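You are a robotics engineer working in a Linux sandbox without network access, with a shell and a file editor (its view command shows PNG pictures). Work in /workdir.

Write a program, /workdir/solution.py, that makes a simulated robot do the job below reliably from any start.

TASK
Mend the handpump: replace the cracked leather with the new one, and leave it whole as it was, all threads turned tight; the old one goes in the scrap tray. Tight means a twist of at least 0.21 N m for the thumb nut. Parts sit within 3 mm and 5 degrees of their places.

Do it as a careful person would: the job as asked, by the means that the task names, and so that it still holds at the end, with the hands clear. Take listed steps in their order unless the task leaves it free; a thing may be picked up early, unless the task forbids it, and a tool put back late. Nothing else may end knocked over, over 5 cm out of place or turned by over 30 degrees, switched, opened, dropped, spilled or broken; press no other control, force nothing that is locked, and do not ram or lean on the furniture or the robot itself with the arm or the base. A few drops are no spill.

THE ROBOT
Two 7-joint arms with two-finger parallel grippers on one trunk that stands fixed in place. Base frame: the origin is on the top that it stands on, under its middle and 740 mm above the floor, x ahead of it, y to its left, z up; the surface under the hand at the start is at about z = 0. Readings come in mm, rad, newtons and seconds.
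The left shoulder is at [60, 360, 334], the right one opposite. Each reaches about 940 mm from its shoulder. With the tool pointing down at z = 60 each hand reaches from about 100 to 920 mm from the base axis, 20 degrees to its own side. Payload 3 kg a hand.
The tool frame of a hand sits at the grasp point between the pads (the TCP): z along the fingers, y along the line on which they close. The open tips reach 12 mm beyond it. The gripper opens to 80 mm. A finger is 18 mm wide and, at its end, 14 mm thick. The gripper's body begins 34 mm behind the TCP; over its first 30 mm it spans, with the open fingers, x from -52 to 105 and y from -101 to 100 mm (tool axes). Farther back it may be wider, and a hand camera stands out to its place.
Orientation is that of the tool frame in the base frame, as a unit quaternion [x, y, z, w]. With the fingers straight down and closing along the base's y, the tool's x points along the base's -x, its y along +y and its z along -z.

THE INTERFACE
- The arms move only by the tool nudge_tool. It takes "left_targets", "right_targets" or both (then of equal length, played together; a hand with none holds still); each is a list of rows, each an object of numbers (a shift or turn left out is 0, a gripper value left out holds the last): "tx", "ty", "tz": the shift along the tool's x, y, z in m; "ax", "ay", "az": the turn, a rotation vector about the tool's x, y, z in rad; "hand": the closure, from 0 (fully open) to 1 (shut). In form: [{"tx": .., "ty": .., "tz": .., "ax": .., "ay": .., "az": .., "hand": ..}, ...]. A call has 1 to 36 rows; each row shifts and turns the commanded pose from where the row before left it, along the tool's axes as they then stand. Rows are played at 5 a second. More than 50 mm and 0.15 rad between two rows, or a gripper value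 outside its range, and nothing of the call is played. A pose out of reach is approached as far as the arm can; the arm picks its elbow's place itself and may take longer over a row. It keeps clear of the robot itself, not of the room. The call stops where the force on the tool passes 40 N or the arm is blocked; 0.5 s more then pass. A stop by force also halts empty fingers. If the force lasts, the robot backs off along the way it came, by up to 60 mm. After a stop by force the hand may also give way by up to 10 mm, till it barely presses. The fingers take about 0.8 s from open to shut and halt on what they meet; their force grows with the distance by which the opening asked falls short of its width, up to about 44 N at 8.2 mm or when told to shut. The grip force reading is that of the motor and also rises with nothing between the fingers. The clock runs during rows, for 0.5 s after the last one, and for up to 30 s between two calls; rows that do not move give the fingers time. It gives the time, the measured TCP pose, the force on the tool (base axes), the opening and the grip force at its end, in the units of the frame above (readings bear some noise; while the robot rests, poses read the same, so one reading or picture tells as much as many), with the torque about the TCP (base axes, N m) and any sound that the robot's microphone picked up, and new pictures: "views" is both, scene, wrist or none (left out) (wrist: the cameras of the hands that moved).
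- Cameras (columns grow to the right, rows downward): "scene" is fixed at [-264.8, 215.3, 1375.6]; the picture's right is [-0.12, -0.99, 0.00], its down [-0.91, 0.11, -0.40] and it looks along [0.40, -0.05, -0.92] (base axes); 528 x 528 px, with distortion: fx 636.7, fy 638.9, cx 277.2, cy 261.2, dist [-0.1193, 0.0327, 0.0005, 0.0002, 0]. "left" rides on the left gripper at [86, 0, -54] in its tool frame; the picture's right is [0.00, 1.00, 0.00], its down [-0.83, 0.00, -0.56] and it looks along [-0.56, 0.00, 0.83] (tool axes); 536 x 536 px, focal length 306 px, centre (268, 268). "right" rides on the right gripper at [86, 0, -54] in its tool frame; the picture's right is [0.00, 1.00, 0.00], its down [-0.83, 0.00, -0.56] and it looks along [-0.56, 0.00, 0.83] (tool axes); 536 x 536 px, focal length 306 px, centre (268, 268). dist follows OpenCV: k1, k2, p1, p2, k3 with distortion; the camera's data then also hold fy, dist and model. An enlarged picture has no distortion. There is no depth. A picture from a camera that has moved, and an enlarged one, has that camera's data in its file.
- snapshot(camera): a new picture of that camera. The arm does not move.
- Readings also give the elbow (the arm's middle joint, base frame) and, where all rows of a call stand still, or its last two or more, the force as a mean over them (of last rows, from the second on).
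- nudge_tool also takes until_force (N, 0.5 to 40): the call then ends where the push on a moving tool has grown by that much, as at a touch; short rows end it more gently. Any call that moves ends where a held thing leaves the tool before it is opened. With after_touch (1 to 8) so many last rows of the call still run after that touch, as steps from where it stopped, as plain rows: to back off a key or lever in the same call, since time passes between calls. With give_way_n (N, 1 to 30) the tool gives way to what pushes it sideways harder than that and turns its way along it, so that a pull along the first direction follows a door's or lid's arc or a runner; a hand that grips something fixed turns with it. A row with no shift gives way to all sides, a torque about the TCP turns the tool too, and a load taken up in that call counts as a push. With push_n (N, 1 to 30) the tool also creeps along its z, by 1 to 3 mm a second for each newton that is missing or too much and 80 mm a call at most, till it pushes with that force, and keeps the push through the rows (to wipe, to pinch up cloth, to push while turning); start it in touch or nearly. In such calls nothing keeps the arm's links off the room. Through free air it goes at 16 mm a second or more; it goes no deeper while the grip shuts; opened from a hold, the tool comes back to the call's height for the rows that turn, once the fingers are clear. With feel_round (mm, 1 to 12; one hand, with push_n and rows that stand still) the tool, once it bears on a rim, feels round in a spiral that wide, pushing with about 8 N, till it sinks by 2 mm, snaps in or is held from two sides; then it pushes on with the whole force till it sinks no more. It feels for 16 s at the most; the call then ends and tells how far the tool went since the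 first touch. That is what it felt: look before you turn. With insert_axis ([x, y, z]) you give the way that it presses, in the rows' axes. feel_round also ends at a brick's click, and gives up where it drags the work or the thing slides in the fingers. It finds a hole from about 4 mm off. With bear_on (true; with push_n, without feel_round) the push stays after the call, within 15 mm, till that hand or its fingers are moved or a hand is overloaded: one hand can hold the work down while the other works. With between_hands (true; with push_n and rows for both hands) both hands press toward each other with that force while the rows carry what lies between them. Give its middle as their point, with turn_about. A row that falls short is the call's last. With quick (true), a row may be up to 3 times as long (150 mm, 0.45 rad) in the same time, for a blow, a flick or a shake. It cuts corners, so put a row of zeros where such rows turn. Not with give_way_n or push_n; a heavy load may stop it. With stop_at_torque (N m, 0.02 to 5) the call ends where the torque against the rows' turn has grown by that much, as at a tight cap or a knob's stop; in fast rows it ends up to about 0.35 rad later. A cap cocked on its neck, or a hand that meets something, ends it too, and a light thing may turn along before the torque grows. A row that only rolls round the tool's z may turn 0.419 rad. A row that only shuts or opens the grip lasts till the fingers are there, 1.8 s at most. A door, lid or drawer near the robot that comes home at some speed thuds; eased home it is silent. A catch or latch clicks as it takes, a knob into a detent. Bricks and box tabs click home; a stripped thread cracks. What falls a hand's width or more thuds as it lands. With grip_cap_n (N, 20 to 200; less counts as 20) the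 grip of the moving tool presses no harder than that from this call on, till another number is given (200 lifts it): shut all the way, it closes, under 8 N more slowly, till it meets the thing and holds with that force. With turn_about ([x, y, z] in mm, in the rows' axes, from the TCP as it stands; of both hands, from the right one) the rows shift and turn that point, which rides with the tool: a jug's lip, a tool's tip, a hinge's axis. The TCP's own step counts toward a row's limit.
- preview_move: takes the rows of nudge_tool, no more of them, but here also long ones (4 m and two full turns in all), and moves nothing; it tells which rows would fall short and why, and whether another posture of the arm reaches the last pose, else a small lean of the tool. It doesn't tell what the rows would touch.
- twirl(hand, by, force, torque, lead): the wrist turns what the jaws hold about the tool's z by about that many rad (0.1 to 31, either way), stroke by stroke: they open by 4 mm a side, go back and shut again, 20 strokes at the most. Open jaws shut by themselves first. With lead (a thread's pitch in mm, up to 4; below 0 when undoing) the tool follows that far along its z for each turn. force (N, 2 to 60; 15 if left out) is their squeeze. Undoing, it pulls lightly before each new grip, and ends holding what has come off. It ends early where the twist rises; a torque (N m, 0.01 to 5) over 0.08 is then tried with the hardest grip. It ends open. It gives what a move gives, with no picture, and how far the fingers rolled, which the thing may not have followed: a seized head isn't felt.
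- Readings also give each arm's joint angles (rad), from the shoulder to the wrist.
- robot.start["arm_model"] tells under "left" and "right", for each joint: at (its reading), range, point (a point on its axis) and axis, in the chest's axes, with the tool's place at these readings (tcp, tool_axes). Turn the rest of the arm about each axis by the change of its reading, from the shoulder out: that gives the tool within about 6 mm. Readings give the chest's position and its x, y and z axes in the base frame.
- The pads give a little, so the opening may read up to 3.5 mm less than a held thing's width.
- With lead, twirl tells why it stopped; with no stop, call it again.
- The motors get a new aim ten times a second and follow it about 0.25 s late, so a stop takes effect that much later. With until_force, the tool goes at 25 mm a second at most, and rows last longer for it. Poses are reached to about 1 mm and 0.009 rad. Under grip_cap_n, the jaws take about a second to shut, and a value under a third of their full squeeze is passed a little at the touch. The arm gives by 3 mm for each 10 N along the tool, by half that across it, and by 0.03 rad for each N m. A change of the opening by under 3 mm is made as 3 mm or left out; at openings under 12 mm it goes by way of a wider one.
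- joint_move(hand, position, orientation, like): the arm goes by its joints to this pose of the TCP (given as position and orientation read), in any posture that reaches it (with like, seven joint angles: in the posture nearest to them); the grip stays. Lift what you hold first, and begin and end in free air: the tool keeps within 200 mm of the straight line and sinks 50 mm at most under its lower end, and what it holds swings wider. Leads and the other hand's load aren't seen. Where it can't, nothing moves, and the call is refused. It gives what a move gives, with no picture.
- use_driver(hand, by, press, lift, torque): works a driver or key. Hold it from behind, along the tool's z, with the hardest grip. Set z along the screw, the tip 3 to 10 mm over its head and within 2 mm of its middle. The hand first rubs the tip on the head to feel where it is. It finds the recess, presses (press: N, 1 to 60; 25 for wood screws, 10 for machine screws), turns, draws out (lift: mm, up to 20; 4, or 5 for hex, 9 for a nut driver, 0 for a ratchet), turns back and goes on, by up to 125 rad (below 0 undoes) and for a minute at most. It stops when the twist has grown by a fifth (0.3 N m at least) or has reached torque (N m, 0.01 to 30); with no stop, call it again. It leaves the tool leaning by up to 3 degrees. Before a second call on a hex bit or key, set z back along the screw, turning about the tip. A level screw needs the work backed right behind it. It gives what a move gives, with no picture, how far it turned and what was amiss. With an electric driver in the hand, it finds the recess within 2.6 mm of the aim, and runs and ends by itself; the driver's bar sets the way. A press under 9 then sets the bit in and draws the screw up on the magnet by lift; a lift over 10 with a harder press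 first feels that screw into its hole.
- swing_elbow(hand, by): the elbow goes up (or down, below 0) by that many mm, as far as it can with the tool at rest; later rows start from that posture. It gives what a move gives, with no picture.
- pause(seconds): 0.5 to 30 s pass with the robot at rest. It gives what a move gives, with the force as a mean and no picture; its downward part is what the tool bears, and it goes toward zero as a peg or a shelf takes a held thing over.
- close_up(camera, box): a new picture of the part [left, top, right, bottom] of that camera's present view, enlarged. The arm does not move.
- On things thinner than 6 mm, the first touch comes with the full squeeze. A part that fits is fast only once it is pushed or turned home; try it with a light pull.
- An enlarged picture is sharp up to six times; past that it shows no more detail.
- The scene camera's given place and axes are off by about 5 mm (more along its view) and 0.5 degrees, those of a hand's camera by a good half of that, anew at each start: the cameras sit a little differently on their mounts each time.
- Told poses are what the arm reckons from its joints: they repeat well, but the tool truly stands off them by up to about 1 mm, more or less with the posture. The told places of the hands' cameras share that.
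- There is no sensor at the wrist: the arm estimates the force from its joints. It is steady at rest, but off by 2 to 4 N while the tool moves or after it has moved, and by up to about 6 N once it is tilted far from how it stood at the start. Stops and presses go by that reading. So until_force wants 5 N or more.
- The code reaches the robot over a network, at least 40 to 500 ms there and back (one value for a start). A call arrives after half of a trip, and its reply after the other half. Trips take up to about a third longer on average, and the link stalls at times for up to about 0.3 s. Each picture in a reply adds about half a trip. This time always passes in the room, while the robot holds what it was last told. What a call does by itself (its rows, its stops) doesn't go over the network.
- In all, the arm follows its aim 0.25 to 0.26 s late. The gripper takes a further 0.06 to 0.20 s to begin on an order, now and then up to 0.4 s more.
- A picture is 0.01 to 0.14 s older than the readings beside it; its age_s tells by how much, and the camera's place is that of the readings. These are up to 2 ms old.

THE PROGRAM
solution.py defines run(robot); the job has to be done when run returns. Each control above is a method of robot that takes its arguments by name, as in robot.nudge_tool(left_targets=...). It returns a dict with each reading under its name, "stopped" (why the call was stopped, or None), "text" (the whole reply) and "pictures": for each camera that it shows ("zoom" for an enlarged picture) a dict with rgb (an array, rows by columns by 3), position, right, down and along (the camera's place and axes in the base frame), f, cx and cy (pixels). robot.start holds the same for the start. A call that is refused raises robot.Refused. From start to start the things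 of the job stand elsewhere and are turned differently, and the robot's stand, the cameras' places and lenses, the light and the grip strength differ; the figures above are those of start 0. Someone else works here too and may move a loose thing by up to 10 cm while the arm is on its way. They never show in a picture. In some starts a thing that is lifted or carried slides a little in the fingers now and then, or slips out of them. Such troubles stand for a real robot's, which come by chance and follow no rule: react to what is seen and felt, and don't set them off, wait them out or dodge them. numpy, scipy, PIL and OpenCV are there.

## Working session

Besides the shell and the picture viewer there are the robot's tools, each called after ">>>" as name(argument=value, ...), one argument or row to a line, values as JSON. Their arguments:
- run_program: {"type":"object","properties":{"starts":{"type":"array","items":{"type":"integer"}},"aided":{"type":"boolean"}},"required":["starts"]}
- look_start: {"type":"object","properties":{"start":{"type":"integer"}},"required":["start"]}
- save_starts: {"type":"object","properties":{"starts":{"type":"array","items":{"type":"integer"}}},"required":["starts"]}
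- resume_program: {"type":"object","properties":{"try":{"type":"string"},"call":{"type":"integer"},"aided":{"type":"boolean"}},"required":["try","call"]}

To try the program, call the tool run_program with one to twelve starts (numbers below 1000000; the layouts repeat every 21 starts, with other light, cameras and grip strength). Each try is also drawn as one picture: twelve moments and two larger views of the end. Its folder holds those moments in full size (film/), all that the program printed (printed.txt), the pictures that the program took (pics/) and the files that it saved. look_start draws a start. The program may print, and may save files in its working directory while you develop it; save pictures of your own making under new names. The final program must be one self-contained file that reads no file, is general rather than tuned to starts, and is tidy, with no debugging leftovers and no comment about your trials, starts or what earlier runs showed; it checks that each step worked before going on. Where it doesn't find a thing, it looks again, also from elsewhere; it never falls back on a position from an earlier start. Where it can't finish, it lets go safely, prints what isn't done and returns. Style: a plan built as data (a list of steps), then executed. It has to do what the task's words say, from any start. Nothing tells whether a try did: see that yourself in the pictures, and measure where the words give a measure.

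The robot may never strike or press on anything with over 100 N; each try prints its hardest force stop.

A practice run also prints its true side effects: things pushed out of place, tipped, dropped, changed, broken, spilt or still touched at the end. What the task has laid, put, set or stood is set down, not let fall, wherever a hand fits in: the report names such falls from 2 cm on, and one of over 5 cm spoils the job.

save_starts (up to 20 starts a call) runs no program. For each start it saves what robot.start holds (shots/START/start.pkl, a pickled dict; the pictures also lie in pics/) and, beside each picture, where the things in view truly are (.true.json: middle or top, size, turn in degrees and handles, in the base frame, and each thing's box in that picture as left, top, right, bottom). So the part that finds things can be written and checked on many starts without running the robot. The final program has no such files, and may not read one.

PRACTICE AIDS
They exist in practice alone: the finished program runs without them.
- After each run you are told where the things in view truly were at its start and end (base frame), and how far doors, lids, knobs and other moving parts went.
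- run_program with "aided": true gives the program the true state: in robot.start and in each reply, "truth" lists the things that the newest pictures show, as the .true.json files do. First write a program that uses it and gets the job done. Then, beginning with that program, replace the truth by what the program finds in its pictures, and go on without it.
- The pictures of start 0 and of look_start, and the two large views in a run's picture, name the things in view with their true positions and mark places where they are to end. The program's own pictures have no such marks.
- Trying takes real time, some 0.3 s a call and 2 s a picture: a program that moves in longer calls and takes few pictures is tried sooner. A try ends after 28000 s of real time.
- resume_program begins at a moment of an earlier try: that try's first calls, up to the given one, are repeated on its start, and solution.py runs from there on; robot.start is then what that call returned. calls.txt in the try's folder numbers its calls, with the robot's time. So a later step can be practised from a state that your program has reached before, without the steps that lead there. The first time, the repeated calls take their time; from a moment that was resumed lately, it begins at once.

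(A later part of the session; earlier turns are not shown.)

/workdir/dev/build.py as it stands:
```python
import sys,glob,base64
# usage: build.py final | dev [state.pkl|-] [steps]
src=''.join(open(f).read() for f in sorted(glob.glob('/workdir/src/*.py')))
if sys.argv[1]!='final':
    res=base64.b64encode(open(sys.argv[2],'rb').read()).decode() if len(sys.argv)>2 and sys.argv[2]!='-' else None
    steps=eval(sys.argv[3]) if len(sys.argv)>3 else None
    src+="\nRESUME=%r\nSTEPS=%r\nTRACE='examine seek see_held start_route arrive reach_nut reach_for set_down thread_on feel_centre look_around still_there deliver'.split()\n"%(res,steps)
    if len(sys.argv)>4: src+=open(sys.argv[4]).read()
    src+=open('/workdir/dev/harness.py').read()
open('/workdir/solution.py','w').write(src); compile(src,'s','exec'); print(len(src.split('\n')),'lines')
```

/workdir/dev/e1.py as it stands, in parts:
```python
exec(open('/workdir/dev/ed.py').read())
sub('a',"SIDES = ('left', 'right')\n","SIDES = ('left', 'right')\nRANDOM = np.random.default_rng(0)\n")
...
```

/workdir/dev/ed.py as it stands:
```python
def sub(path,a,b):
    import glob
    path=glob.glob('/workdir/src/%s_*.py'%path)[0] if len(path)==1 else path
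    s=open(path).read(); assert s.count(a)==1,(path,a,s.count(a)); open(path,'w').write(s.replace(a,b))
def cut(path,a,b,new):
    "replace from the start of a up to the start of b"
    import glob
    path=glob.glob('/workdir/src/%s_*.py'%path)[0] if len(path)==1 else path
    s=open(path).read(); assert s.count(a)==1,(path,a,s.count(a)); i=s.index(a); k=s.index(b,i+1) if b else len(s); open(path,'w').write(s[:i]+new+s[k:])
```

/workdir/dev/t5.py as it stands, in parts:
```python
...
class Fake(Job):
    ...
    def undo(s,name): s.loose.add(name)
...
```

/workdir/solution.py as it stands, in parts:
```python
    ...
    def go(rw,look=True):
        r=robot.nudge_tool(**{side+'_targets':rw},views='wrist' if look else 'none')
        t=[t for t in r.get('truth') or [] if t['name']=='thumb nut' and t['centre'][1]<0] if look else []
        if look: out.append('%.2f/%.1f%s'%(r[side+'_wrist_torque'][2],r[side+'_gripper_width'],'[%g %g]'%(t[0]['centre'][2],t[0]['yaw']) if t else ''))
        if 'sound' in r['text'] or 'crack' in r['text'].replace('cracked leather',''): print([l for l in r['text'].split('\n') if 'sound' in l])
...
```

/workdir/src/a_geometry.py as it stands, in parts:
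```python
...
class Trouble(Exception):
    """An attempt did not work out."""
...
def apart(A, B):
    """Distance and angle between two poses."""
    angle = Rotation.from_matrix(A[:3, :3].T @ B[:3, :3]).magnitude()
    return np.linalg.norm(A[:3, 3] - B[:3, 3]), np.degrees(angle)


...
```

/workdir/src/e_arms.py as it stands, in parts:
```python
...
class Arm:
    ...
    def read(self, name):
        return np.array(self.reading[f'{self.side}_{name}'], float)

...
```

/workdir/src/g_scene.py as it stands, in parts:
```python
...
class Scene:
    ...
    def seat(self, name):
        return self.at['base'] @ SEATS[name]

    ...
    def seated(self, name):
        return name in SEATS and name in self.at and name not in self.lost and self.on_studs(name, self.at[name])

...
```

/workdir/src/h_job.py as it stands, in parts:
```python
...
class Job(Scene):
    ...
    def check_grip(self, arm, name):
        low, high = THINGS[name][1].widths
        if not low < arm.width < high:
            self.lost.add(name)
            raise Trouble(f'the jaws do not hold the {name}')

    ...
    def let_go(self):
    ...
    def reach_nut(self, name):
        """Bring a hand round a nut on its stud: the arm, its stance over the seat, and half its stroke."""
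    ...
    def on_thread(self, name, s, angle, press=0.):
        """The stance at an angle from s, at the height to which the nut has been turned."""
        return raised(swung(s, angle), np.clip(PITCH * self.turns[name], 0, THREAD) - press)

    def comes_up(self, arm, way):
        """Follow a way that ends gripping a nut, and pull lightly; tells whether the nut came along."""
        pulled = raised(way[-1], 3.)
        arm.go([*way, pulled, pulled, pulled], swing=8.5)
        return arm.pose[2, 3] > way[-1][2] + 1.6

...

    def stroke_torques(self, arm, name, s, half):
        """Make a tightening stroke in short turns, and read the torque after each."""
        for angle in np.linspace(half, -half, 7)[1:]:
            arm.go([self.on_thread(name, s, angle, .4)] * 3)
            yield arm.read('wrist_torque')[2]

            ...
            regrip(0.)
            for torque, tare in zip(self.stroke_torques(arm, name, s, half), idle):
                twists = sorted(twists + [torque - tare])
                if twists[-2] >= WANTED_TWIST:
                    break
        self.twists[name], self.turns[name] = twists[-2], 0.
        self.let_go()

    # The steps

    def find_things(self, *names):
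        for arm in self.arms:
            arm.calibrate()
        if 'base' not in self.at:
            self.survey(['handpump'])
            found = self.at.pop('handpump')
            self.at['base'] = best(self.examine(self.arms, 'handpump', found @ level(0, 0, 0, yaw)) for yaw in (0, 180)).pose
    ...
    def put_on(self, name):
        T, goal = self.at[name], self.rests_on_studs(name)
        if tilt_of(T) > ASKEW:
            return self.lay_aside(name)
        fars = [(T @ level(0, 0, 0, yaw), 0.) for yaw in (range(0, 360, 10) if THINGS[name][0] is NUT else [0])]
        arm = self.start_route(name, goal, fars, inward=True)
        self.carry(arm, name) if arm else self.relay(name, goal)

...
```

```bash
cd /workdir; python3 - <<'E'
exec(open('dev/ed.py').read())
cut('h',"    def stroke_torques(self","    # The steps",'''    def stroke(self, arm, name, s, half):
        """Make a tightening stroke in short turns: the torques read, and whether the jaws were forced apart."""
        torques, widths = [], [arm.width]
        for angle in np.linspace(half, -half, 7)[1:]:
            arm.go([self.on_thread(name, s, angle, .4)] * 3)
            torques.append(arm.read('wrist_torque')[2])
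            widths.append(arm.width)
        return np.array(torques), (widths - np.minimum.accumulate(widths)).max() > .45

    def regrip(self, arm, name, s, half, *more):
        """Go back with open jaws to the beginning of a tightening stroke, grip, and go on as told."""
        arm.go([NUT_HOLD.opening] + [self.on_thread(name, s, half)] * 2 + [0., *more], swing=8.5)
        self.turns[name] -= half / 180
        self.check_grip(arm, name)

    def run_down(self, arm, name, s, half):
        """Press and turn a nut till its thread holds against a pull, then turn it to one turn above its seat."""
        for _ in range(int(270 / half)):
            self.regrip(arm, name, s, half, self.on_thread(name, s, half, 1.5), self.on_thread(name, s, -half, 1.8))
            end = self.on_thread(name, s, -half)
            loose = self.comes_up(arm, [end])
            arm.go([end])
            if not loose:
                break
            self.turns[name] = TURNS
        else:
            raise Trouble(f'the thread of the {name} does not catch')
        while self.turns[name] > 1:
            self.regrip(arm, name, s, half, self.on_thread(name, s, -half, .7))
        self.at[name] = self.seat(name)

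    def tighten(self, name):
        """Turn a nut till it has stood still in three strokes; undo it if that happens far above its seat.

        The torque reading alone is too rough to tell: the ribs of the nut have to force the jaws apart as well.
        """
        if not self.seated(name):
            return self.put_on(name)
        arm, s, half = self.reach_nut(name)
        self.run_down(arm, name, s, half)
        arm.go([NUT_HOLD.opening] + [self.on_thread(name, s, half)] * 2, swing=8.5)
        idle, stands = self.stroke(arm, name, s, half)[0].mean(), []
        while self.turns[name] > -4 and len(stands) < 3:
            self.regrip(arm, name, s, half)
            torques, forced = self.stroke(arm, name, s, half)
            if forced and torques.max() - idle > WANTED_TWIST:
                stands.append((self.turns[name], torques.max() - idle))
        self.turns[name] = 0.
        self.let_go()
        if len(stands) < 3:
            raise Trouble(f'the {name} does not come to a stand')
        if stands[0][0] > .4:
            return self.undo(name)
        self.twists[name] = np.median([twist for _, twist in stands])

''')
E
cat dev/t36.py; cat dev/x5.py dev/x6.py
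```

```text
exec(open('/workdir/dev/rep.py').read())
class LogArm:
    def __init__(s,d,st): s.pose=d['pose']; s.width=d['width']; s.stance=stance_of(s.pose); s.chain=Chain(st,d['side'])
def scene(run,d):
    st=pickle.load(open('shots/%s/start.pkl'%run.split('start')[1],'rb'))
    j=Scene.__new__(Job); j.arms=[LogArm(dict(d,side=s),st) for s in SIDES]; j.at=dict(d['at']); j.lost=set(); j.dropped=set(); j.felt={}
    return j
if __name__=='__main__':
 rng=np.random.default_rng(0)
 for run in sorted(glob.glob('runs/023_start*'))[int(sys.argv[1])::2]:
  L=looks(run); last=None
  for n,d in L.items():
    for t in d['truth'] or []:
        name={'brass pump':'pump','thumb nut':'left nut'}.get(t['name'],t['name'])
        if name not in SEATS or 'centre' not in t: continue
        kind,hold=THINGS[name]
        if not hold.widths[0]<d['width']<hold.widths[1]: continue
        T=level(*t['centre'],t['yaw'])@level(*(-np.array({'pump':(0,11,82),'left nut':(0,0,10.5)}.get(name,(0,0,11)),float)))
        if np.linalg.norm(apply(T,hold.height*UP)-d['pose'][:3,3])>20: continue
        key=name,round(T[2,3]/15)
        if key==last: continue
        last=key; j=scene(run,d); arm=LogArm(d,pickle.load(open('shots/0/start.pkl','rb')))
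        for k in list(j.at):
            if 'nut' in k and kind is NUT: j.at.pop(k)
        G=level(*(d['pose'][:3,3]-hold.height*UP),yaw_of(T)+rng.normal(0,1)); v=rview(run,n); t0=time.time()
        held=inverse(d['pose'])@G; F=d['pose']@j.see_held(arm,name,held,v)
        print(run[-2:],n,name[:5],'w%.1f'%d['width'],'true-guess',(T-G)[:3,3].round(1),'t%d'%t['tilt'],'| fit-true',(F-T)[:3,3].round(1),'y%.1f t%.1f'%(wrap(yaw_of(F)-yaw_of(T))*(kind is not NUT),tilt_of(F)),'KEPT' if np.allclose(F,G) else '','%.1fs'%(time.time()-t0),flush=True)
import pickle
def run(robot):
    job = Scene(robot); job.rest(); rng = np.random.default_rng(1); out = []
    for arm, places in zip(job.arms, ([((260, -60, 420), az) for az in (-180, -110, -40, 30, 100)], [((330, -200, 420), az) for az in (-180, -110, -40, 30, 100)])):
        for place, az in places:
            room = job.room(arm, 80)
            Q, _ = room.postures(np.array([stance(place, az, 0)]), 100)
            if not len(Q): print('no', place, az); continue
            try: job.travel(arm, Q[np.linalg.norm(Q - REST, axis=1).argmin()])
            except Trouble as e: print(e); continue
            free = Room(arm.chain, [BENCH], 44, rng); n = 0
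            for k in range(400):
                s = arm.stance
                t = stance((rng.uniform(20, 200), rng.uniform(-290, -200), rng.uniform(15, 110)), s[3] + rng.uniform(-45, 45), rng.uniform(-38, 25))
                mid = shifted(t, 130 * unit(np.r_[t[:2] - [60, -360], 0]))
                way = list(np.linspace(s, mid, 9)[1:]) + list(np.linspace(mid, t, 29)[1:])
                q, ok = arm.joints[None], True
                for w in way[:22]:
                    q, a = arm.chain.solve(q, tool_pose(w)[None], 5); ok &= a[0]
                if not ok: continue
                r = robot.preview_move(**{arm.side + '_targets': arm.rows(way, 500., 90.)[0]})
                out.append(dict(side=arm.side, q=arm.joints, qo=job.other(arm).joints, way=np.array([s] + way), text=r['text']))
                n += 1
                if n >= 40: break
        job.rest()
    pickle.dump((out, {k: robot.start[k] for k in ('arm_model', 'chest position')}), open('prev.pkl', 'wb'))

import pickle
def run(robot):
    sc=Scene(robot); sc.rest(); rng=np.random.default_rng(int(robot.start['left_position'][0]*10)); out=[]
    things=Solids([BENCH,block((600,-2000,0),(1500,2000,2000)),WALLS[1],block((60,-200,0),(320,200,240)),block((-40,-400,0),(600,500,100)),block((270,-2000,0),(2000,120,270))])
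    for arm in sc.arms:
        c=arm.chain; o=sc.other(arm)
        room=Room(c,MAST+foot_fence(o.chain.points[0,1],0)+placed(np.eye(4),o.chain.solids(o.joints),13.),80.,rng,0.)
        def tg(Q):
            T,C=c.shape(Q); return np.minimum((things.distance(riding(T,room.hand))-room.hand[:,3]).min(1),(things.distance(C[:,3:])-c.radii[3:]).min(1))
        for it in range(70):
            q=arm.joints; Q=np.clip(q+rng.normal(0,.4,(1500,7))+.15*(REST-q),c.low+.07,c.high-.07)
            g=room.gap(Q); ok=np.flatnonzero((g>2)&(tg(Q)>25))
            lim=np.minimum(Q-c.low,c.high-Q).min(1)
            want=ok[(g[ok]<45)&(lim[ok]>.55)] if it%3 else ok[lim[ok]<.35]
            for i in list(want)+list(ok):
                L=np.linspace(q,Q[i],30)
                if room.gap(L)[3:].min()>1 and tg(L)[3:].min()>20: break
            else: continue
            T=c.shape(Q[i])[0][0]; t0=robot.pause(seconds=.5)['time']
            try:
                r=robot.joint_move(hand=arm.side,position=T[:3,3].tolist(),like=Q[i].tolist(),orientation=Rotation.from_matrix(T[:3,:3]).as_quat().tolist()); arm.reading=r
                out.append(dict(side=arm.side,a=q,b=Q[i],got=arm.joints,dt=r['time']-t0,why=r['stopped'],qo=o.joints))
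            except robot.Refused as e: out.append(dict(side=arm.side,a=q,b=Q[i],got=None,dt=0,why=str(e),qo=o.joints))
            pickle.dump((out,{k:robot.start[k] for k in ('arm_model','chest position')}),open('jm.pkl','wb'))
        try: arm.travel(Room(c,[BENCH,*WALLS,*MAST,block((60,-200,0),(320,200,240)),block((270,-2000,0),(2000,120,270))]+o.chain.solids(o.joints),80.,rng,0.).path(arm.joints,REST))
        except Trouble: break
```

```bash
cd /workdir; python3 dev/build.py dev
```

```text
1869 lines
```

>>> run_program(
  starts=[60,61,62,63,64,65,66,67,68,69,77,79],
  aided=true,
)

```text
start 60: the program ran to its end; ended at 857 s after 515 calls; force stops 0; side effects: none; picture: runs/032_start60/film.png
truly, at the start (base frame, mm): new leather middle [173.0, -226.0, 11.0], turned -79.0 degrees; brass pump middle [197.0, 30.0, 156.0], turned -90.0 degrees; thumb nut middle [186.0, 92.0, 89.0], turned -90.0 degrees; thumb nut middle [186.0, -32.0, 89.0], turned -90.0 degrees; cracked leather middle [186.0, 30.0, 81.0], turned -90.0 degrees; pump leaflet middle [477.0, -202.0, 133.0], turned -75.0 degrees; scrap tray middle [366.0, 209.0, 16.0], turned -92.0 degrees
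truly, at the end (base frame, mm): new leather middle [173.0, -226.0, 11.0], turned -79.0 degrees; brass pump middle [249.0, -61.0, 88.0], turned -70.0 degrees; thumb nut middle [180.0, 210.0, 11.0], turned -149.0 degrees; thumb nut middle [269.0, -150.0, 11.0], turned -88.0 degrees; cracked leather middle [186.0, 30.0, 81.0], turned -90.0 degrees; scrap top [366.0, 209.0, 4.0], turned -92.0 degrees; pump leaflet middle [477.0, -202.0, 133.0], turned -75.0 degrees
#248 lift off the pump: the left arm stopped: stopped in row 11 (left hand): the held thing left the tool; the commanded pose is now the measured one
#249 the jaws do not hold the pump
#292 lift off the pump: the pump is not where it was
#331 lift off the pump: the pump is not where it was
#373 lift off the pump: the pump is not where it was
#409 lift off the pump: the pump is not where it was
#444 lift off the pump: the pump is not where it was
#485 lift off the pump: the pump is not where it was
#515 Not done: lift off the pump; put the cracked leather in the scrap tray; lay the new leather on the base; put the pump back; put the left nut on; turn the left n

start 61: the program ran to its end; ended at 1934 s after 891 calls; force stops 0; side effects: none; picture: runs/032_start61/film.png
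truly, at the start (base frame, mm): new leather middle [226.0, -304.0, 11.0], turned 153.0 degrees; brass pump middle [197.0, -70.0, 156.0], turned -90.0 degrees; thumb nut middle [186.0, -8.0, 89.0], turned -90.0 degrees; thumb nut middle [186.0, -132.0, 89.0], turned -90.0 degrees; scrap top [228.0, 203.0, 4.0], turned -57.0 degrees; pump leaflet middle [499.0, -307.0, 133.0], turned -98.0 degrees
truly, at the end (base frame, mm): new leather middle [186.0, -69.0, 81.0], turned -91.0 degrees; brass pump middle [197.0, -69.0, 156.0], turned -90.0 degrees; thumb nut middle [186.0, -8.0, 89.0], turned -121.0 degrees; thumb nut middle [186.0, -132.0, 89.0], turned 158.0 degrees; cracked leather middle [229.0, 204.0, 15.0], turned -57.0 degrees; scrap top [228.0, 203.0, 4.0], turned -57.0 degrees; pump leaflet middle [499.0, -307.0, 133.0], turned -98.0 degrees
#314 lay the new leather on the base: the left arm stopped: out of reach
#432 put the pump back: the left arm stopped: stopped in row 1 (left hand): the held thing left the tool; the commanded pose is now the measured one
#641 put the right nut on: the jaws do not hold the right nut
#891 Done. Twist in N m: left nut 0.65, right nut 0.52

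start 62: the program ran to its end; ended at 1481 s after 651 calls; force stops 0; side effects: none; picture: runs/032_start62/film.png
truly, at the start (base frame, mm): new leather middle [89.0, -156.0, 11.0], turned 143.0 degrees; brass pump middle [197.0, 30.0, 156.0], turned -90.0 degrees; thumb nut middle [186.0, 92.0, 89.0], turned -90.0 degrees; thumb nut middle [186.0, -32.0, 89.0], turned -90.0 degrees; cracked leather middle [186.0, 30.0, 81.0], turned -90.0 degrees; scrap top [290.0, 234.0, 4.0], turned -62.0 degrees; pump leaflet middle [465.0, -239.0, 133.0], turned -98.0 degrees
truly, at the end (base frame, mm): new leather middle [186.0, 31.0, 81.0], turned -90.0 degrees; brass pump middle [196.0, 31.0, 156.0], turned -90.0 degrees; thumb nut middle [186.0, 92.0, 89.0], turned -63.0 degrees; thumb nut middle [186.0, -32.0, 89.0], turned -135.0 degrees; cracked leather middle [292.0, 238.0, 15.0], turned -61.0 degrees; scrap top [290.0, 234.0, 4.0], turned -62.0 degrees; pump leaflet middle [465.0, -239.0, 133.0], turned -98.0 degrees
#651 Done. Twist in N m: left nut 0.55, right nut 0.51

start 63: the program ran to its end; ended at 745 s after 324 calls; force stops 0; side effects: none; picture: runs/032_start63/film.png
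truly, at the start (base frame, mm): new leather middle [138.0, -95.0, 11.0], turned 149.0 degrees; brass pump middle [197.0, 80.0, 156.0], turned -90.0 degrees; thumb nut middle [186.0, 142.0, 89.0], turned -90.0 degrees; thumb nut middle [186.0, 18.0, 89.0], turned -90.0 degrees; scrap top [272.0, 355.0, 4.0], turned -116.0 degrees; pump leaflet middle [488.0, -112.0, 133.0], turned -85.0 degrees; scrap tray middle [272.0, 355.0, 16.0], turned -116.0 degrees
truly, at the end (base frame, mm): new leather middle [138.0, -95.0, 11.0], turned 149.0 degrees; brass pump middle [197.0, 80.0, 156.0], turned -90.0 degrees; thumb nut middle [217.0, 209.0, 13.0], turned 131.0 degrees; thumb nut middle [300.0, -90.0, 11.0], turned -12.0 degrees; cracked leather middle [186.0, 80.0, 81.0], turned -90.0 degrees; scrap top [272.0, 355.0, 4.0], turned -116.0 degrees
#233 lay the left nut aside: the left arm stopped: stopped in row 6 (left hand): the held thing left the tool; the commanded pose is now the measured one
#252 lay the left nut aside: neither arm has a way to carry the left nut
#264 lay the left nut aside: neither arm has a way to carry the left nut
#278 lay the left nut aside: neither arm has a way to carry the left nut
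#290 lay the left nut aside: neither arm has a way to carry the left nut
#302 lay the left nut aside: neither arm has a way to carry the left nut
#314 lay the left nut aside: neither arm has a way to carry the left nut
#324 Not done: lay the left nut aside; lift off the pump; put the cracked leather in the scrap tray; lay the new leather on the base; put the pump back; put the left

start 64: the program ran to its end; ended at 1833 s after 823 calls; force stops 0; side effects: none; picture: runs/032_start64/film.png
truly, at the start (base frame, mm): new leather middle [120.0, -231.0, 11.0], turned -6.0 degrees; brass pump middle [197.0, -70.0, 156.0], turned -90.0 degrees; thumb nut middle [186.0, -8.0, 89.0], turned -90.0 degrees; thumb nut middle [186.0, -132.0, 89.0], turned -90.0 degrees; scrap top [185.0, 143.0, 4.0], turned -94.0 degrees; pump leaflet middle [518.0, -236.0, 133.0], turned -86.0 degrees
truly, at the end (base frame, mm): new leather middle [186.0, -69.0, 81.0], turned -90.0 degrees; brass pump middle [197.0, -71.0, 156.0], turned -90.0 degrees; thumb nut middle [186.0, -8.0, 89.0], turned -76.0 degrees; thumb nut middle [186.0, -132.0, 89.0], turned -91.0 degrees; cracked leather middle [187.0, 142.0, 15.0], turned -94.0 degrees; scrap top [185.0, 143.0, 4.0], turned -94.0 degrees; pump leaflet middle [518.0, -236.0, 133.0], turned -86.0 degrees
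#392 lay the new leather on the base: neither arm has a way to carry the new leather
#823 Done. Twist in N m: left nut 0.60, right nut 0.67

start 65: the program ran to its end; ended at 1683 s after 639 calls; force stops 0; side effects: none; picture: runs/032_start65/film.png
truly, at the start (base frame, mm): new leather middle [111.0, -181.0, 11.0], turned -140.0 degrees; brass pump middle [197.0, -20.0, 156.0], turned -90.0 degrees; thumb nut middle [186.0, 42.0, 89.0], turned -90.0 degrees; thumb nut middle [186.0, -82.0, 89.0], turned -90.0 degrees; cracked leather middle [186.0, -20.0, 81.0], turned -90.0 degrees; scrap top [221.0, 189.0, 4.0], turned -78.0 degrees; pump leaflet middle [496.0, -164.0, 133.0], turned -99.0 degrees; scrap tray middle [221.0, 189.0, 16.0], turned -78.0 degrees
truly, at the end (base frame, mm): new leather middle [185.0, -21.0, 81.0], turned -90.0 degrees; brass pump middle [197.0, -19.0, 156.0], turned -90.0 degrees; thumb nut middle [186.0, 42.0, 89.0], turned -141.0 degrees; thumb nut middle [186.0, -82.0, 89.0], turned -127.0 degrees; cracked leather middle [221.0, 192.0, 15.0], turned -77.0 degrees; scrap top [221.0, 189.0, 4.0], turned -78.0 degrees
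#639 Done. Twist in N m: left nut 0.67, right nut 0.52

start 66: the program ran to its end; ended at 1797 s after 652 calls; force stops 0; side effects: none; picture: runs/032_start66/film.png
truly, at the start (base frame, mm): new leather middle [90.0, -187.0, 11.0], turned 150.0 degrees; brass pump middle [197.0, 30.0, 156.0], turned -90.0 degrees; thumb nut middle [186.0, 92.0, 89.0], turned -90.0 degrees; thumb nut middle [186.0, -32.0, 89.0], turned -90.0 degrees; cracked leather middle [186.0, 30.0, 81.0], turned -90.0 degrees; scrap top [331.0, 333.0, 4.0], turned -59.0 degrees; pump leaflet middle [499.0, -216.0, 133.0], turned -80.0 degrees; scrap tray middle [331.0, 333.0, 16.0], turned -59.0 degrees
truly, at the end (base frame, mm): new leather middle [185.0, 30.0, 81.0], turned -89.0 degrees; brass pump middle [197.0, 29.0, 156.0], turned -90.0 degrees; thumb nut middle [186.0, 92.0, 89.0], turned -125.0 degrees; thumb nut middle [186.0, -32.0, 89.0], turned -127.0 degrees; cracked leather middle [330.0, 333.0, 15.0], turned -65.0 degrees; scrap top [331.0, 333.0, 4.0], turned -59.0 degrees; pump leaflet middle [499.0, -216.0, 133.0], turned -80.0 degrees
#652 Done. Twist in N m: left nut 0.52, right nut 0.47

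start 67: the program ran to its end; ended at 1061 s after 625 calls; force stops 0; side effects: none; picture: runs/032_start67/film.png
truly, at the start (base frame, mm): new leather middle [255.0, -247.0, 11.0], turned -87.0 degrees; brass pump middle [197.0, 30.0, 156.0], turned -90.0 degrees; thumb nut middle [186.0, 92.0, 89.0], turned -90.0 degrees; thumb nut middle [186.0, -32.0, 89.0], turned -90.0 degrees; cracked leather middle [186.0, 30.0, 81.0], turned -90.0 degrees; scrap top [360.0, 238.0, 4.0], turned -86.0 degrees; scrap tray middle [360.0, 238.0, 16.0], turned -86.0 degrees; pump leaflet middle [475.0, -181.0, 133.0], turned -88.0 degrees
truly, at the end (base frame, mm): new leather middle [186.0, 31.0, 81.0], turned -89.0 degrees; brass pump middle [294.0, 266.0, 81.0], turned 61.0 degrees; thumb nut middle [179.0, 240.0, 11.0], turned 156.0 degrees; thumb nut middle [151.0, -151.0, 11.0], turned -85.0 degrees; cracked leather middle [360.0, 228.0, 15.0], turned -84.0 degrees; scrap top [358.0, 216.0, 4.0], turned -83.0 degrees; pump leaflet middle [484.0, -181.0, 133.0], turned -88.0 degrees
#281 put the cracked leather in the scrap tray: the right arm stopped: stopped in row 13 (right hand): the held thing left the tool; the commanded pose is 
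#389 put the pump back: the pump does not come free
#421 put the pump back: the pump is not where it was
#457 put the pump back: the pump is not to be seen
#496 put the pump back: the pump is not to be seen
#527 put the pump back: the pump is not to be seen
#561 put the pump back: the pump is not to be seen
#594 put the pump back: the pump is not to be seen
#625 put the pump back: the pump is not to be seen
#625 Not done: put the pump back; put the left nut on; turn the left nut tight; put the right nut on; turn the right nut tight; see that the cracked leather is still

start 68: the program ran to its end; ended at 1572 s after 714 calls; force stops 0; side effects: none; picture: runs/032_start68/film.png
truly, at the start (base frame, mm): new leather middle [-2.0, -198.0, 11.0], turned -107.0 degrees; brass pump middle [147.0, -20.0, 156.0], turned -90.0 degrees; thumb nut middle [136.0, 42.0, 89.0], turned -90.0 degrees; thumb nut middle [136.0, -82.0, 89.0], turned -90.0 degrees; cracked leather middle [136.0, -20.0, 81.0], turned -90.0 degrees; pump leaflet middle [427.0, -310.0, 133.0], turned -81.0 degrees; scrap tray middle [316.0, 150.0, 16.0], turned -114.0 degrees
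truly, at the end (base frame, mm): new leather middle [136.0, -19.0, 81.0], turned -90.0 degrees; brass pump middle [147.0, -20.0, 156.0], turned -90.0 degrees; thumb nut middle [136.0, 42.0, 89.0], turned -124.0 degrees; thumb nut middle [136.0, -82.0, 89.0], turned -122.0 degrees; cracked leather middle [320.0, 149.0, 15.0], turned -113.0 degrees; scrap top [316.0, 150.0, 4.0], turned -114.0 degrees; pump leaflet middle [427.0, -310.0, 133.0], turned -81.0 degrees
#714 Done. Twist in N m: left nut 0.60, right nut 0.63

start 69: the program ran to its end; ended at 1521 s after 724 calls; force stops 0; side effects: none; picture: runs/032_start69/film.png
truly, at the start (base frame, mm): new leather middle [75.0, -217.0, 11.0], turned -32.0 degrees; brass pump middle [147.0, -20.0, 156.0], turned -90.0 degrees; thumb nut middle [136.0, 42.0, 89.0], turned -90.0 degrees; thumb nut middle [136.0, -82.0, 89.0], turned -90.0 degrees; scrap top [237.0, 291.0, 4.0], turned -118.0 degrees; pump leaflet middle [398.0, -177.0, 133.0], turned -98.0 degrees
truly, at the end (base frame, mm): new leather middle [152.0, -238.0, 11.0], turned -30.0 degrees; brass pump middle [432.0, 211.0, 82.0], turned -90.0 degrees; thumb nut middle [271.0, 119.0, 11.0], turned -117.0 degrees; thumb nut middle [180.0, -181.0, 11.0], turned -54.0 degrees; cracked leather middle [238.0, 292.0, 15.0], turned -135.0 degrees; scrap top [237.0, 291.0, 4.0], turned -118.0 degrees; pump leaflet middle [398.0, -177.0, 133.0], turned -98.0 degrees
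#349 lay the new leather on the base: the left arm stopped: out of reach
#392 lay the new leather on the base: the left arm stopped: out of reach
#421 lay the new leather on the base: the fingers met something on the way to the new leather
#537 there is no clear path for the arm
#724 Not done: lay the new leather on the base; put the pump back; put the left nut on; turn the left nut tight; put the right nut on; turn the right nut tight; see

start 77: the program ran to its end; ended at 1753 s after 714 calls; force stops 0; side effects: none; picture: runs/032_start77/film.png
truly, at the start (base frame, mm): brass pump middle [197.0, 30.0, 156.0], turned -90.0 degrees; thumb nut middle [186.0, 92.0, 89.0], turned -90.0 degrees; thumb nut middle [186.0, -32.0, 89.0], turned -90.0 degrees; cracked leather middle [186.0, 30.0, 81.0], turned -90.0 degrees; pump leaflet middle [404.0, -298.0, 133.0], turned -87.0 degrees
truly, at the end (base frame, mm): new leather middle [186.0, 30.0, 81.0], turned -90.0 degrees; brass pump middle [197.0, 30.0, 156.0], turned -90.0 degrees; thumb nut middle [186.0, 92.0, 89.0], turned -150.0 degrees; thumb nut middle [186.0, -32.0, 89.0], turned -154.0 degrees; cracked leather middle [335.0, 215.0, 15.0], turned -125.0 degrees; scrap top [339.0, 215.0, 4.0], turned -125.0 degrees; pump leaflet middle [404.0, -298.0, 133.0], turned -87.0 degrees
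#283 put the cracked leather in the scrap tray: the right arm stopped: stopped in row 3 (right hand): the held thing left the tool; the commanded pose is n
#714 Done. Twist in N m: left nut 0.43, right nut 0.63

start 79: the program ran to its end; ended at 1913 s after 782 calls; force stops 0; side effects: none; picture: runs/032_start79/film.png
truly, at the start (base frame, mm): new leather middle [78.0, -171.0, 11.0], turned -126.0 degrees; brass pump middle [147.0, 80.0, 156.0], turned -90.0 degrees; thumb nut middle [136.0, 142.0, 89.0], turned -90.0 degrees; thumb nut middle [136.0, 18.0, 89.0], turned -90.0 degrees; cracked leather middle [136.0, 80.0, 81.0], turned -90.0 degrees; scrap top [308.0, 334.0, 4.0], turned -120.0 degrees; pump leaflet middle [414.0, -194.0, 133.0], turned -107.0 degrees
truly, at the end (base frame, mm): new leather middle [137.0, 80.0, 81.0], turned -90.0 degrees; brass pump middle [147.0, 80.0, 156.0], turned -90.0 degrees; thumb nut middle [136.0, 142.0, 89.0], turned -121.0 degrees; thumb nut middle [136.0, 18.0, 89.0], turned -141.0 degrees; cracked leather middle [311.0, 331.0, 15.0], turned -120.0 degrees; scrap top [308.0, 334.0, 4.0], turned -120.0 degrees; pump leaflet middle [414.0, -194.0, 133.0], turned -107.0 degrees
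#782 Done. Twist in N m: left nut 0.66, right nut 0.63
```

```bash
cd /workdir; mkdir -p dev/keep/032; for s in 60 61 62 63 64 65 66 67 68 69 77 79; do cp -r runs/032_start$s dev/keep/032/; done; du -sh dev/keep; cat dev/lg.sh dev/f.sh; dev/lg.sh 032_start60 238 296 190 | grep -v joint
```

```text
1.6G	dev/keep
#!/bin/bash
# lg.sh run from to [width]
awk -v a=$2 -v b=$3 '/^#[0-9]+ /{n=substr($1,2)+0} n>=a && n<=b' /workdir/runs/$1/log.txt | sed -e 's/  */ /g' -e 's/\[ /[/g' -e 's/ \]/]/g' | cut -c1-${4:-190}
#!/bin/bash
/workdir/dev/lg.sh $1 $2 $3 ${4:-165} | grep -v -E 'fit_level|joint [lr]|> arrive|previ|make_safe|PRINT|(snaps|close) [lr] tNone $' | sed -e 's/ tNone//' -e 's/ t[0-9.]* r/ r/' -e 's/\[[0-9.]*s\]$//' -e "s/\['stop.*/STOP/"
#241 previ l tNone ['every row is in reach']
 > arrive left pump [1.86 0.3 -0.54 1.95 -0.1 1.86 -0.29] [1.54 0.82 -0.59 1.52 1.68 1.04 1.17] . -> True [0.2s]
 > start_route pump (186.2 30.1 74.0 y-90.0 t0.0) . -> left [3.0s]
#242 close l tNone 
 > examine . pump (186.2 30.1 74.0 y-90.0 t0.0) 1.4 -> (188.0 29.8 74.0 y-89.9 t0.0) share 0.87 n 104 [0.1s]
#243 nudge l t583.9 r3 [184.8 -15. 217.6 90.07 -55.12] e[-0.7 0.05 0.06] lag0.07 F[-0.6 -3.6 0.] Tz-0.11 w76.3 g0 
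#244 nudge l t586.7 r11 [185.8 29.8 186.2 90.11 -54.98] e[0.31 -0.2 0.2] lag0.10 F[1. -4.8 0.3] Tz0.02 w76.3 g0 
 > reach_for left pump (186.2 30.1 74.0 y-90.0 t0.0) [186.19 30.05 186. 90.01 -55.] -> (-91.7 -0.2 64.6 y-179.8 t125.0) [0.1s]
#245 nudge l t588.4 r2 [185.5 30. 186.3 90.11 -54.98] e[0.01 0. 0.3] lag0.10 F[1.3 -4.7 -0.9] Tz-0.03 w51.8 g41 
#246 nudge l t590.8 r9 [185.8 30.4 213. 90.11 -54.98] e[0.31 0.28 -0.02] lag0.10 F[0.5 -1.6 -8.8] Tz-0.23 w51.8 g41 
#247 nudge l t591.7 r2 [186.3 30.6 228.4 90.07 -54.91] e[0.11 0.53 0.46] lag0.07 F[0.1 -3.6 -7.] Tz-0.13 w51.8 g41 
#248 nudge l t594.2 r31 [220.2 -104.2 232.6 134.65 -54.87] e[-79.74 315.82 87.6] lag-105.36 F[1.5 -1.3 -1.4] Tz0.00 w30.4 g0 ['stopped in row 11 (left hand): the held thing left the tool; th
 !! deliver left pump End[186.19 30.05 186. 90.01 -55.] End[300. -420. 112. 240. -55.] -> the left arm stopped: stopped in row 11 (left hand): the held thing left the tool; the commanded pos
 PRINT lift off the pump: the left arm stopped: stopped in row 11 (left hand): the held thing left the tool; the commanded pose is now the measured one
#249 nudge l t596.8 r10 [186.9 30.5 228. 90.07 -55.09] e[0.76 0.42 0.03] lag0.07 F[-0.7 -3.1 -0.3] Tz-0.16 w0.0 g31 
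 !! deliver left pump End[300. -420. 112. 240. -55.] End[186.19 30.05 186. 90.01 -55.] -> the jaws do not hold the pump
 PRINT the jaws do not hold the pump
#250 nudge l t598.5 r2 [186.8 30.4 227.8 89.96 -55.02] e[0.66 0.32 -0.17] lag-0.04 F[-0.8 -2.7 0.] Tz-0.13 w76.0 g0 
#251 nudge l t600.9 r9 [186.6 -27.1 308. 89.96 -55.02] e[0.45 0.19 -0.18] lag-0.04 F[1.1 -4.3 -2.4] Tz-0.10 w76.0 g0 
=== step 6 () after call 251
#256 snaps l tNone brass p[249 -61 88] y-70 t41 
#257 snaps r tNone 
#258 close l tNone 
#259 close r tNone 
 > examine . right nut (270.8 -149.8 -0.0 y-90.0 t0.0) -> (270.3 -149.5 -0.0 y-90.0 t0.0) share 0.89 n 124 [0.1s]
 > still_there right nut . -> True [0.2s]
#260 close l tNone 
#261 close r tNone 
 > examine . left nut (180.3 210.5 -0.0 y30.0 t0.0) -> (180.3 210.3 -0.0 y30.0 t0.0) share 0.89 n 125 [0.1s]
 > still_there left nut . -> True [0.2s]
#262 close l tNone 
#263 close r tNone 
 > examine . tray (365.8 208.9 -0.0 y87.5 t0.0) -> (367.2 209.8 -0.0 y87.7 t0.0) share 0.54 n 67 [0.1s]
 > still_there tray . -> False [0.2s]
#264 close l tNone 
#265 close r tNone 
 > examine . tray (366.7 208.5 -0.0 y87.4 t0.0) -> (367.2 209.8 -0.0 y87.6 t0.0) share 0.58 n 36 [0.1s]
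#266 close l tNone 
#267 close r tNone 
 > examine . tray (366.7 208.6 -0.0 y87.4 t0.0) -> (367.2 209.8 -0.0 y87.6 t0.0) share 0.56 n 70 [0.1s]
#268 close l tNone 
#269 close r tNone 
 > examine . tray (319.5 171.8 0.0 y-2.7 t0.0) -> (319.8 170.6 0.0 y-2.3 t0.0) share 0.36 n 21 [0.1s]
 > seek tray . . -> True [1.9s]
 > still_there new leather . -> True [0.1s]
 > still_there leaflet . -> True [0.2s]
#270 close l tNone 
#271 close r tNone 
 > examine . pump (283.9 -33.1 0.0 y-66.5 t0.0) -> (287.5 -30.8 0.0 y-71.1 t0.0) share 0.37 n 55 [0.2s]
#272 close l tNone 
#273 close r tNone 
 > examine . pump (175.6 -226.9 20.0 y-77.2 t0.0) -> (175.1 -227.0 20.0 y-77.5 t0.0) share 0.40 n 67 [0.2s]
#274 close l tNone 
#275 close r tNone 
 > examine . pump (188.9 20.9 74.0 y-87.7 t0.0) -> (187.7 23.4 74.0 y-89.2 t0.0) share 0.46 n 69 [0.2s]
 > seek pump . . -> False [3.4s]
#277 snaps l tNone 
#278 close l tNone 
 > examine . pump (176.2 -215.4 20.0 y-79.8 t0.0) -> (175.8 -213.8 20.0 y-80.0 t0.0) share 0.58 n 62 [0.1s]
 > examine . pump (172.9 -274.0 4.0 y75.2 t0.0) -> (172.9 -274.0 4.0 y75.2 t0.0) share 0.00 n 0 [0.0s]
#279 close l tNone 
 > examine . pump (288.7 -42.0 -0.0 y-69.5 t0.0) -> (284.3 -41.7 -0.0 y-73.0 t0.0) share 0.32 n 46 [0.1s]
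 > seek pump . . -> True [1.7s]
 > look_around pump -> True [1.8s]
=== step 6 ('pump',) after call 280
#284 nudge l t629.7 r1 [299.6 359.9 681.4 -180. -3.78] e[0. -0.27 0.12] lag-0.00 F[-0.8 -3.2 -0.5] Tz-0.07 w76.0 g0 
#291 previ l tNone ['every row is in reach']
 > arrive left pump [-0.2 0.97 1.58 2.53 -2.18 0.92 -1.47] [0.1 1.14 1.25 1.9 -2.07 0.55 -1.99] . -> True [0.4s]
 > start_route pump (175.8 -213.8 20.0 y-80.0 t0.0) . -> left [3.3s]
#292 close l tNone 
 > examine . pump (175.8 -213.8 20.0 y-80.0 t0.0) 1.4 -> (172.4 -216.8 20.0 y-80.2 t0.0) share 0.28 n 36 [0.1s]
 !! reach_for left pump (175.8 -213.8 20.0 y-80.0 t0.0) [175.76 -213.76 132. -65.05 -48.] -> the pump is not where it was
 PRINT lift off the pump: the pump is not where it was
=== step 6 () after call 292
```

View /workdir/runs/032_start60/film.png

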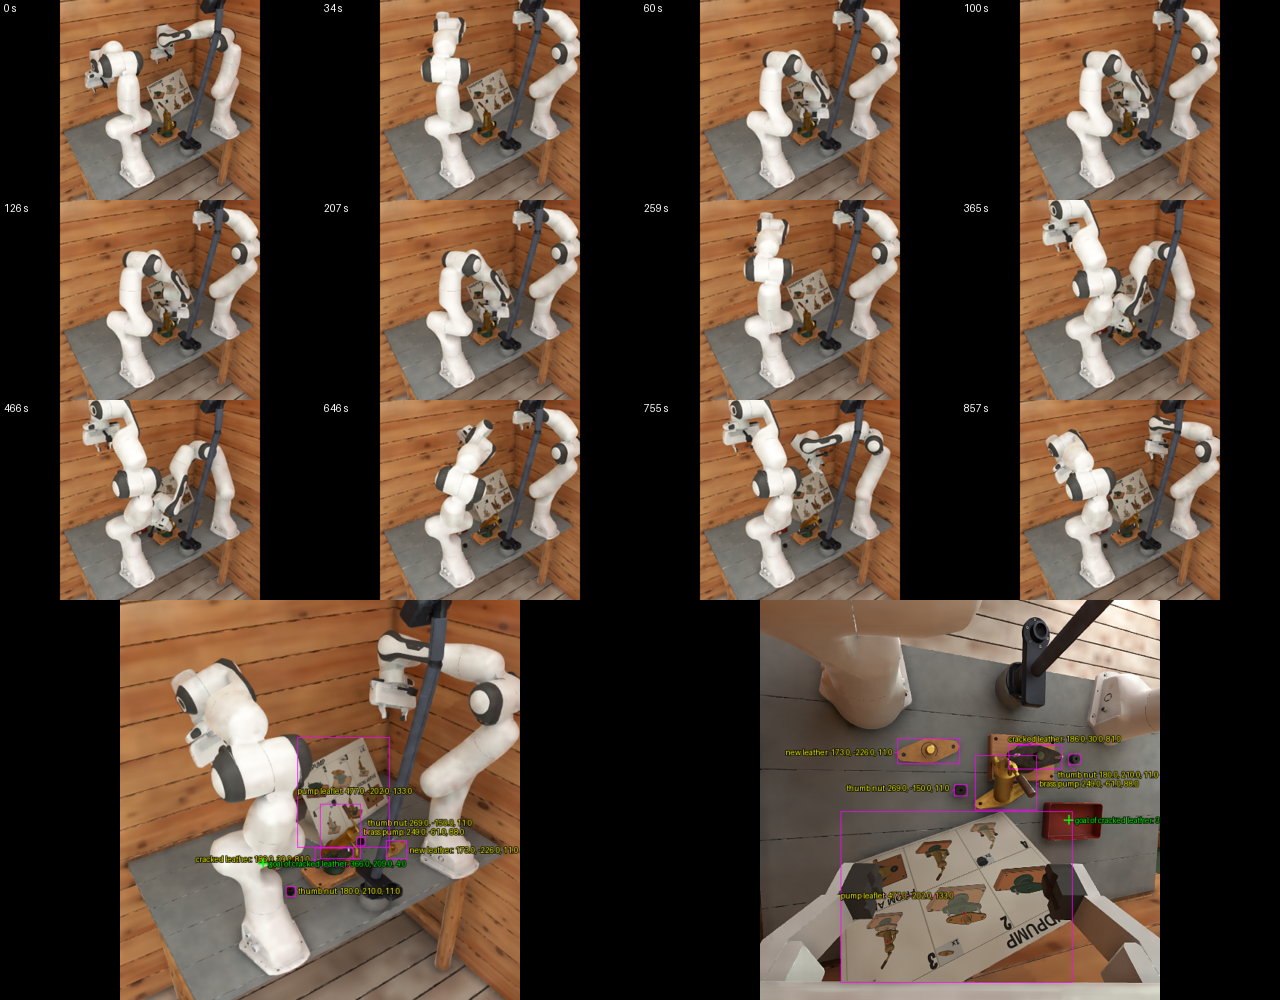

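```bash
cd /workdir; echo 63; dev/f.sh 032_start63 229 252 200; echo 67; dev/f.sh 032_start67 279 300 200 | grep -v -E 'still_there'; dev/f.sh 032_start67 370 400 200
```

```text
63
#229 nudge l r11 [185.4 142.1 104.1 -159.5 -44.97] e[-0.57 -0.06 0.1] lag0.30 F[1.7 -1.2 1.1] Tz-0.11 w40.0 g0 
 > reach_for left left nut (186.0 142.2 86.5 y90.2 t0.0) [185.97 142.16 104. 200.2 -45.] -> (-12.8 -0.1 12.1 y104.6 t135.0) 
#230 nudge l r2 [185.4 142.2 104.2 -159.5 -44.97] e[-0.57 0.04 0.2] lag0.30 F[1.8 -1.2 1.1] Tz-0.11 w26.8 g44 
#231 nudge l r6 [185.4 142.4 119.7 -159.5 -44.97] e[-0.57 0.24 -0.28] lag0.30 F[0.7 -1.1 0.2] Tz-0.32 w26.8 g44 
#232 nudge l r1 [185.5 142.3 119.6 -159.5 -44.97] e[-0.47 0.14 -0.38] lag0.30 F[0.8 -1. 0.1] Tz-0.31 w26.8 g44 
#233 nudge l r16 [256.1 161.6 123.3 -151.87 -45.27] e[-103.94 -18.4 72.83] lag-21.87 F[-1. -0.2 0.1] Tz-0.03 w0.0 g33 STOP
 !! deliver left left nut End[185.97 142.16 104. 200.2 -45.] End[360. 180. 17.5 230. -45.] -> the left arm stopped: stopped in row 6 (left hand): the held thing left the tool; the commanded pose is no
#234 nudge l r2 [256.4 161.6 123.5 -151.79 -45.21] e[0.3 0. 0.2] lag0.08 F[-0.8 -0.2 0.2] Tz-0.08 w40.0 g0 
#235 nudge l r7 [300. 184.9 172.7 -151.79 -45.21] e[0.05 -0.15 0.13] lag0.08 F[0.8 -0.3 0.8] Tz-0.29 w40.0 g0 
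=== step 5 () after call 235
#240 snaps l thumb n[217 209 13] y131 t90 
 > examine . right nut (297.2 -89.9 -0.0 y-90.0 t0.0) -> (299.8 -91.9 -0.0 y-90.0 t0.0) share 0.93 n 90 
 > still_there right nut . -> True 
 > still_there tray . -> True 
 > still_there new leather . -> True 
 > still_there leaflet . -> True 
 > examine . left nut (215.4 209.9 -0.0 y0.0 t0.0) -> (225.0 217.1 14.0 y-25.0 t90.0) share 0.91 n 119 
 > examine . left nut (297.4 -103.0 20.0 y0.0 t0.0) -> (298.1 -99.9 20.0 y0.0 t0.0) share 0.71 n 48 
 > examine . left nut (225.5 194.8 0.0 y0.0 t0.0) -> (210.1 198.9 6.5 y-20.9 t51.0) share 0.54 n 27 
 > seek left nut . . -> True 
=== step 5 ('left nut',) after call 249
 > start_route left nut (225.0 217.1 14.0 y-25.0 t90.0) . -> None 
67
#279 nudge r r9 [185.3 29.3 116.3 -90.49 0.16] e[-0.39 -0.95 0.1] lag-0.14 F[0.3 2.3 -1.2] Tz-0.24 w19.7 g19 
#280 nudge r r2 [186. 30.2 131. -90.49 0.24] e[0.31 -0.05 -0.2] lag-0.14 F[0.1 0.7 -1.3] Tz-0.11 w19.7 g19 
#281 nudge r r21 [288.9 153.4 108.3 -87.73 0.] e[-70.79 -85.6 52.09] lag-1.68 F[0.6 0.1 1.9] Tz-0.12 w0.0 g13 STOP
 !! deliver right cracked leather End[185.69 30.25 89.2 -90.34 0.] End[359.69 239.01 23.2 -86.06 0.01] -> the right arm stopped: stopped in row 13 (right hand): the held thing left the tool; the comma
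#282 nudge r r2 [288.9 153.3 108.3 -87.73 -0.16] e[0. -0.1 0.] lag0.00 F[0.4 0.2 2.] Tz-0.11 w43.5 g0 
#283 nudge r r7 [288.9 153.4 178.3 -87.73 0.] e[-0. 0. 0.] lag0.00 F[-0.7 0. -0.7] Tz-0.11 w43.5 g0 
=== step 7 () after call 283
#288 snaps l cracked[273 137 23] y-75 t27 
 > examine . right nut (150.9 -150.7 -0.0 y-90.0 t0.0) -> (151.7 -148.6 -0.0 y-90.0 t0.0) share 0.94 n 130 
 > examine . left nut (178.8 239.7 0.0 y-30.0 t0.0) -> (179.1 240.9 0.0 y-30.0 t0.0) share 0.94 n 131 
 > examine . tray (359.7 239.0 -0.0 y93.9 t0.0) -> (360.1 240.3 -0.0 y93.9 t0.0) share 0.68 n 76 
 > examine . cracked leather (268.3 136.0 10.7 y-74.9 t27.4) -> (268.7 136.4 11.3 y-74.8 t24.0) share 0.66 n 134 
 > examine . cracked leather (268.3 136.1 10.7 y-74.9 t27.2) -> (268.7 136.3 11.3 y-74.8 t23.8) share 0.66 n 133 
 > examine . left nut (177.3 240.0 0.0 y-30.0 t0.0) -> (179.1 239.4 0.0 y-30.0 t0.0) share 0.93 n 130 
 > still_there left nut . -> True 
 > examine . tray (358.0 239.2 -0.0 y93.9 t0.0) -> (360.1 238.8 -0.0 y94.0 t0.0) share 0.61 n 76 
 > still_there tray . -> True 
 > still_there new leather . -> True 
 > still_there leaflet . -> True 
=== step 9 ('pump',) after call 373
#377 nudge l r1 [299.6 360.3 681.4 -180. -3.78] e[-0.18 0.51 0.01] lag0.01 F[1.1 0. -1.7] Tz-0.19 w75.5 g0 
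 > start_route pump (185.7 30.2 74.0 y-90.3 t0.0) . -> left 
 > examine . pump (302.4 -90.1 -0.0 y-89.4 t0.0) 1.4 -> (300.8 -89.5 -0.0 y-89.5 t0.0) share 0.88 n 117 
#384 nudge l r3 [301.4 -134.9 143.4 90.32 -55.16] e[0.34 -0.35 -0.18] lag-0.13 F[-0.8 -0.1 -3.7] Tz-0.36 w75.5 g0 
#385 nudge l r11 [301.2 -89.8 112.4 90.32 -55.16] e[0.4 -0.3 0.36] lag-0.13 F[0.6 0.3 -3.] Tz-0.24 w75.5 g0 
 > reach_for left pump (302.4 -90.1 -0.0 y-89.4 t0.0) [302.37 -90.07 112. 90.62 -55.] -> (-92.1 -0.6 64.4 y179.8 t124.8) 
#386 nudge l r2 [300.8 -89.7 112.1 90.32 -54.98] e[-0. -0.2 0.06] lag-0.13 F[-0.3 0. -3.] Tz-0.25 w51.7 g40 
#387 nudge l r9 [300.7 -89.2 137.6 90.09 -55.45] e[-0.1 0.32 -1.43] lag-0.37 F[-1.5 0.7 9.3] Tz-0.50 w16.7 g40 STOP
#388 nudge l r13 [301.4 -89.3 137.6 90.06 -55.56] e[0.65 0.23 25.63] lag-0.40 F[-0.3 0.8 -6.6] Tz-0.50 w16.7 g40 STOP
#389 nudge l r13 [301. -89.1 137.7 90.56 -55.38] e[0.25 0.43 25.73] lag0.10 F[-0.1 0. -7.6] Tz-0.38 w16.7 g40 STOP
#390 nudge l r2 [301.5 -89.1 137. 90.47 -54.65] e[0.75 0.43 -0.7] lag0.02 F[0. 0.4 -7.3] Tz-0.35 w76.5 g0 
#391 nudge l r9 [301.4 -146.6 217. 90.48 -54.98] e[0.19 0.21 -0.86] lag0.02 F[-0.4 1. -10.] Tz-0.42 w76.5 g0 
#397 snaps l brass p[300 347 391] y82 t26 pump le[484 -181 133] y-88 t0 
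 > examine . pump (300.8 -89.5 -0.0 y-89.5 t0.0) -> (300.9 -95.7 -0.0 y-91.4 t0.0) share 0.01 n 2 
 > still_there pump . -> False 
 > seek pump . . -> False 
 > still_there cracked leather . -> True 
```

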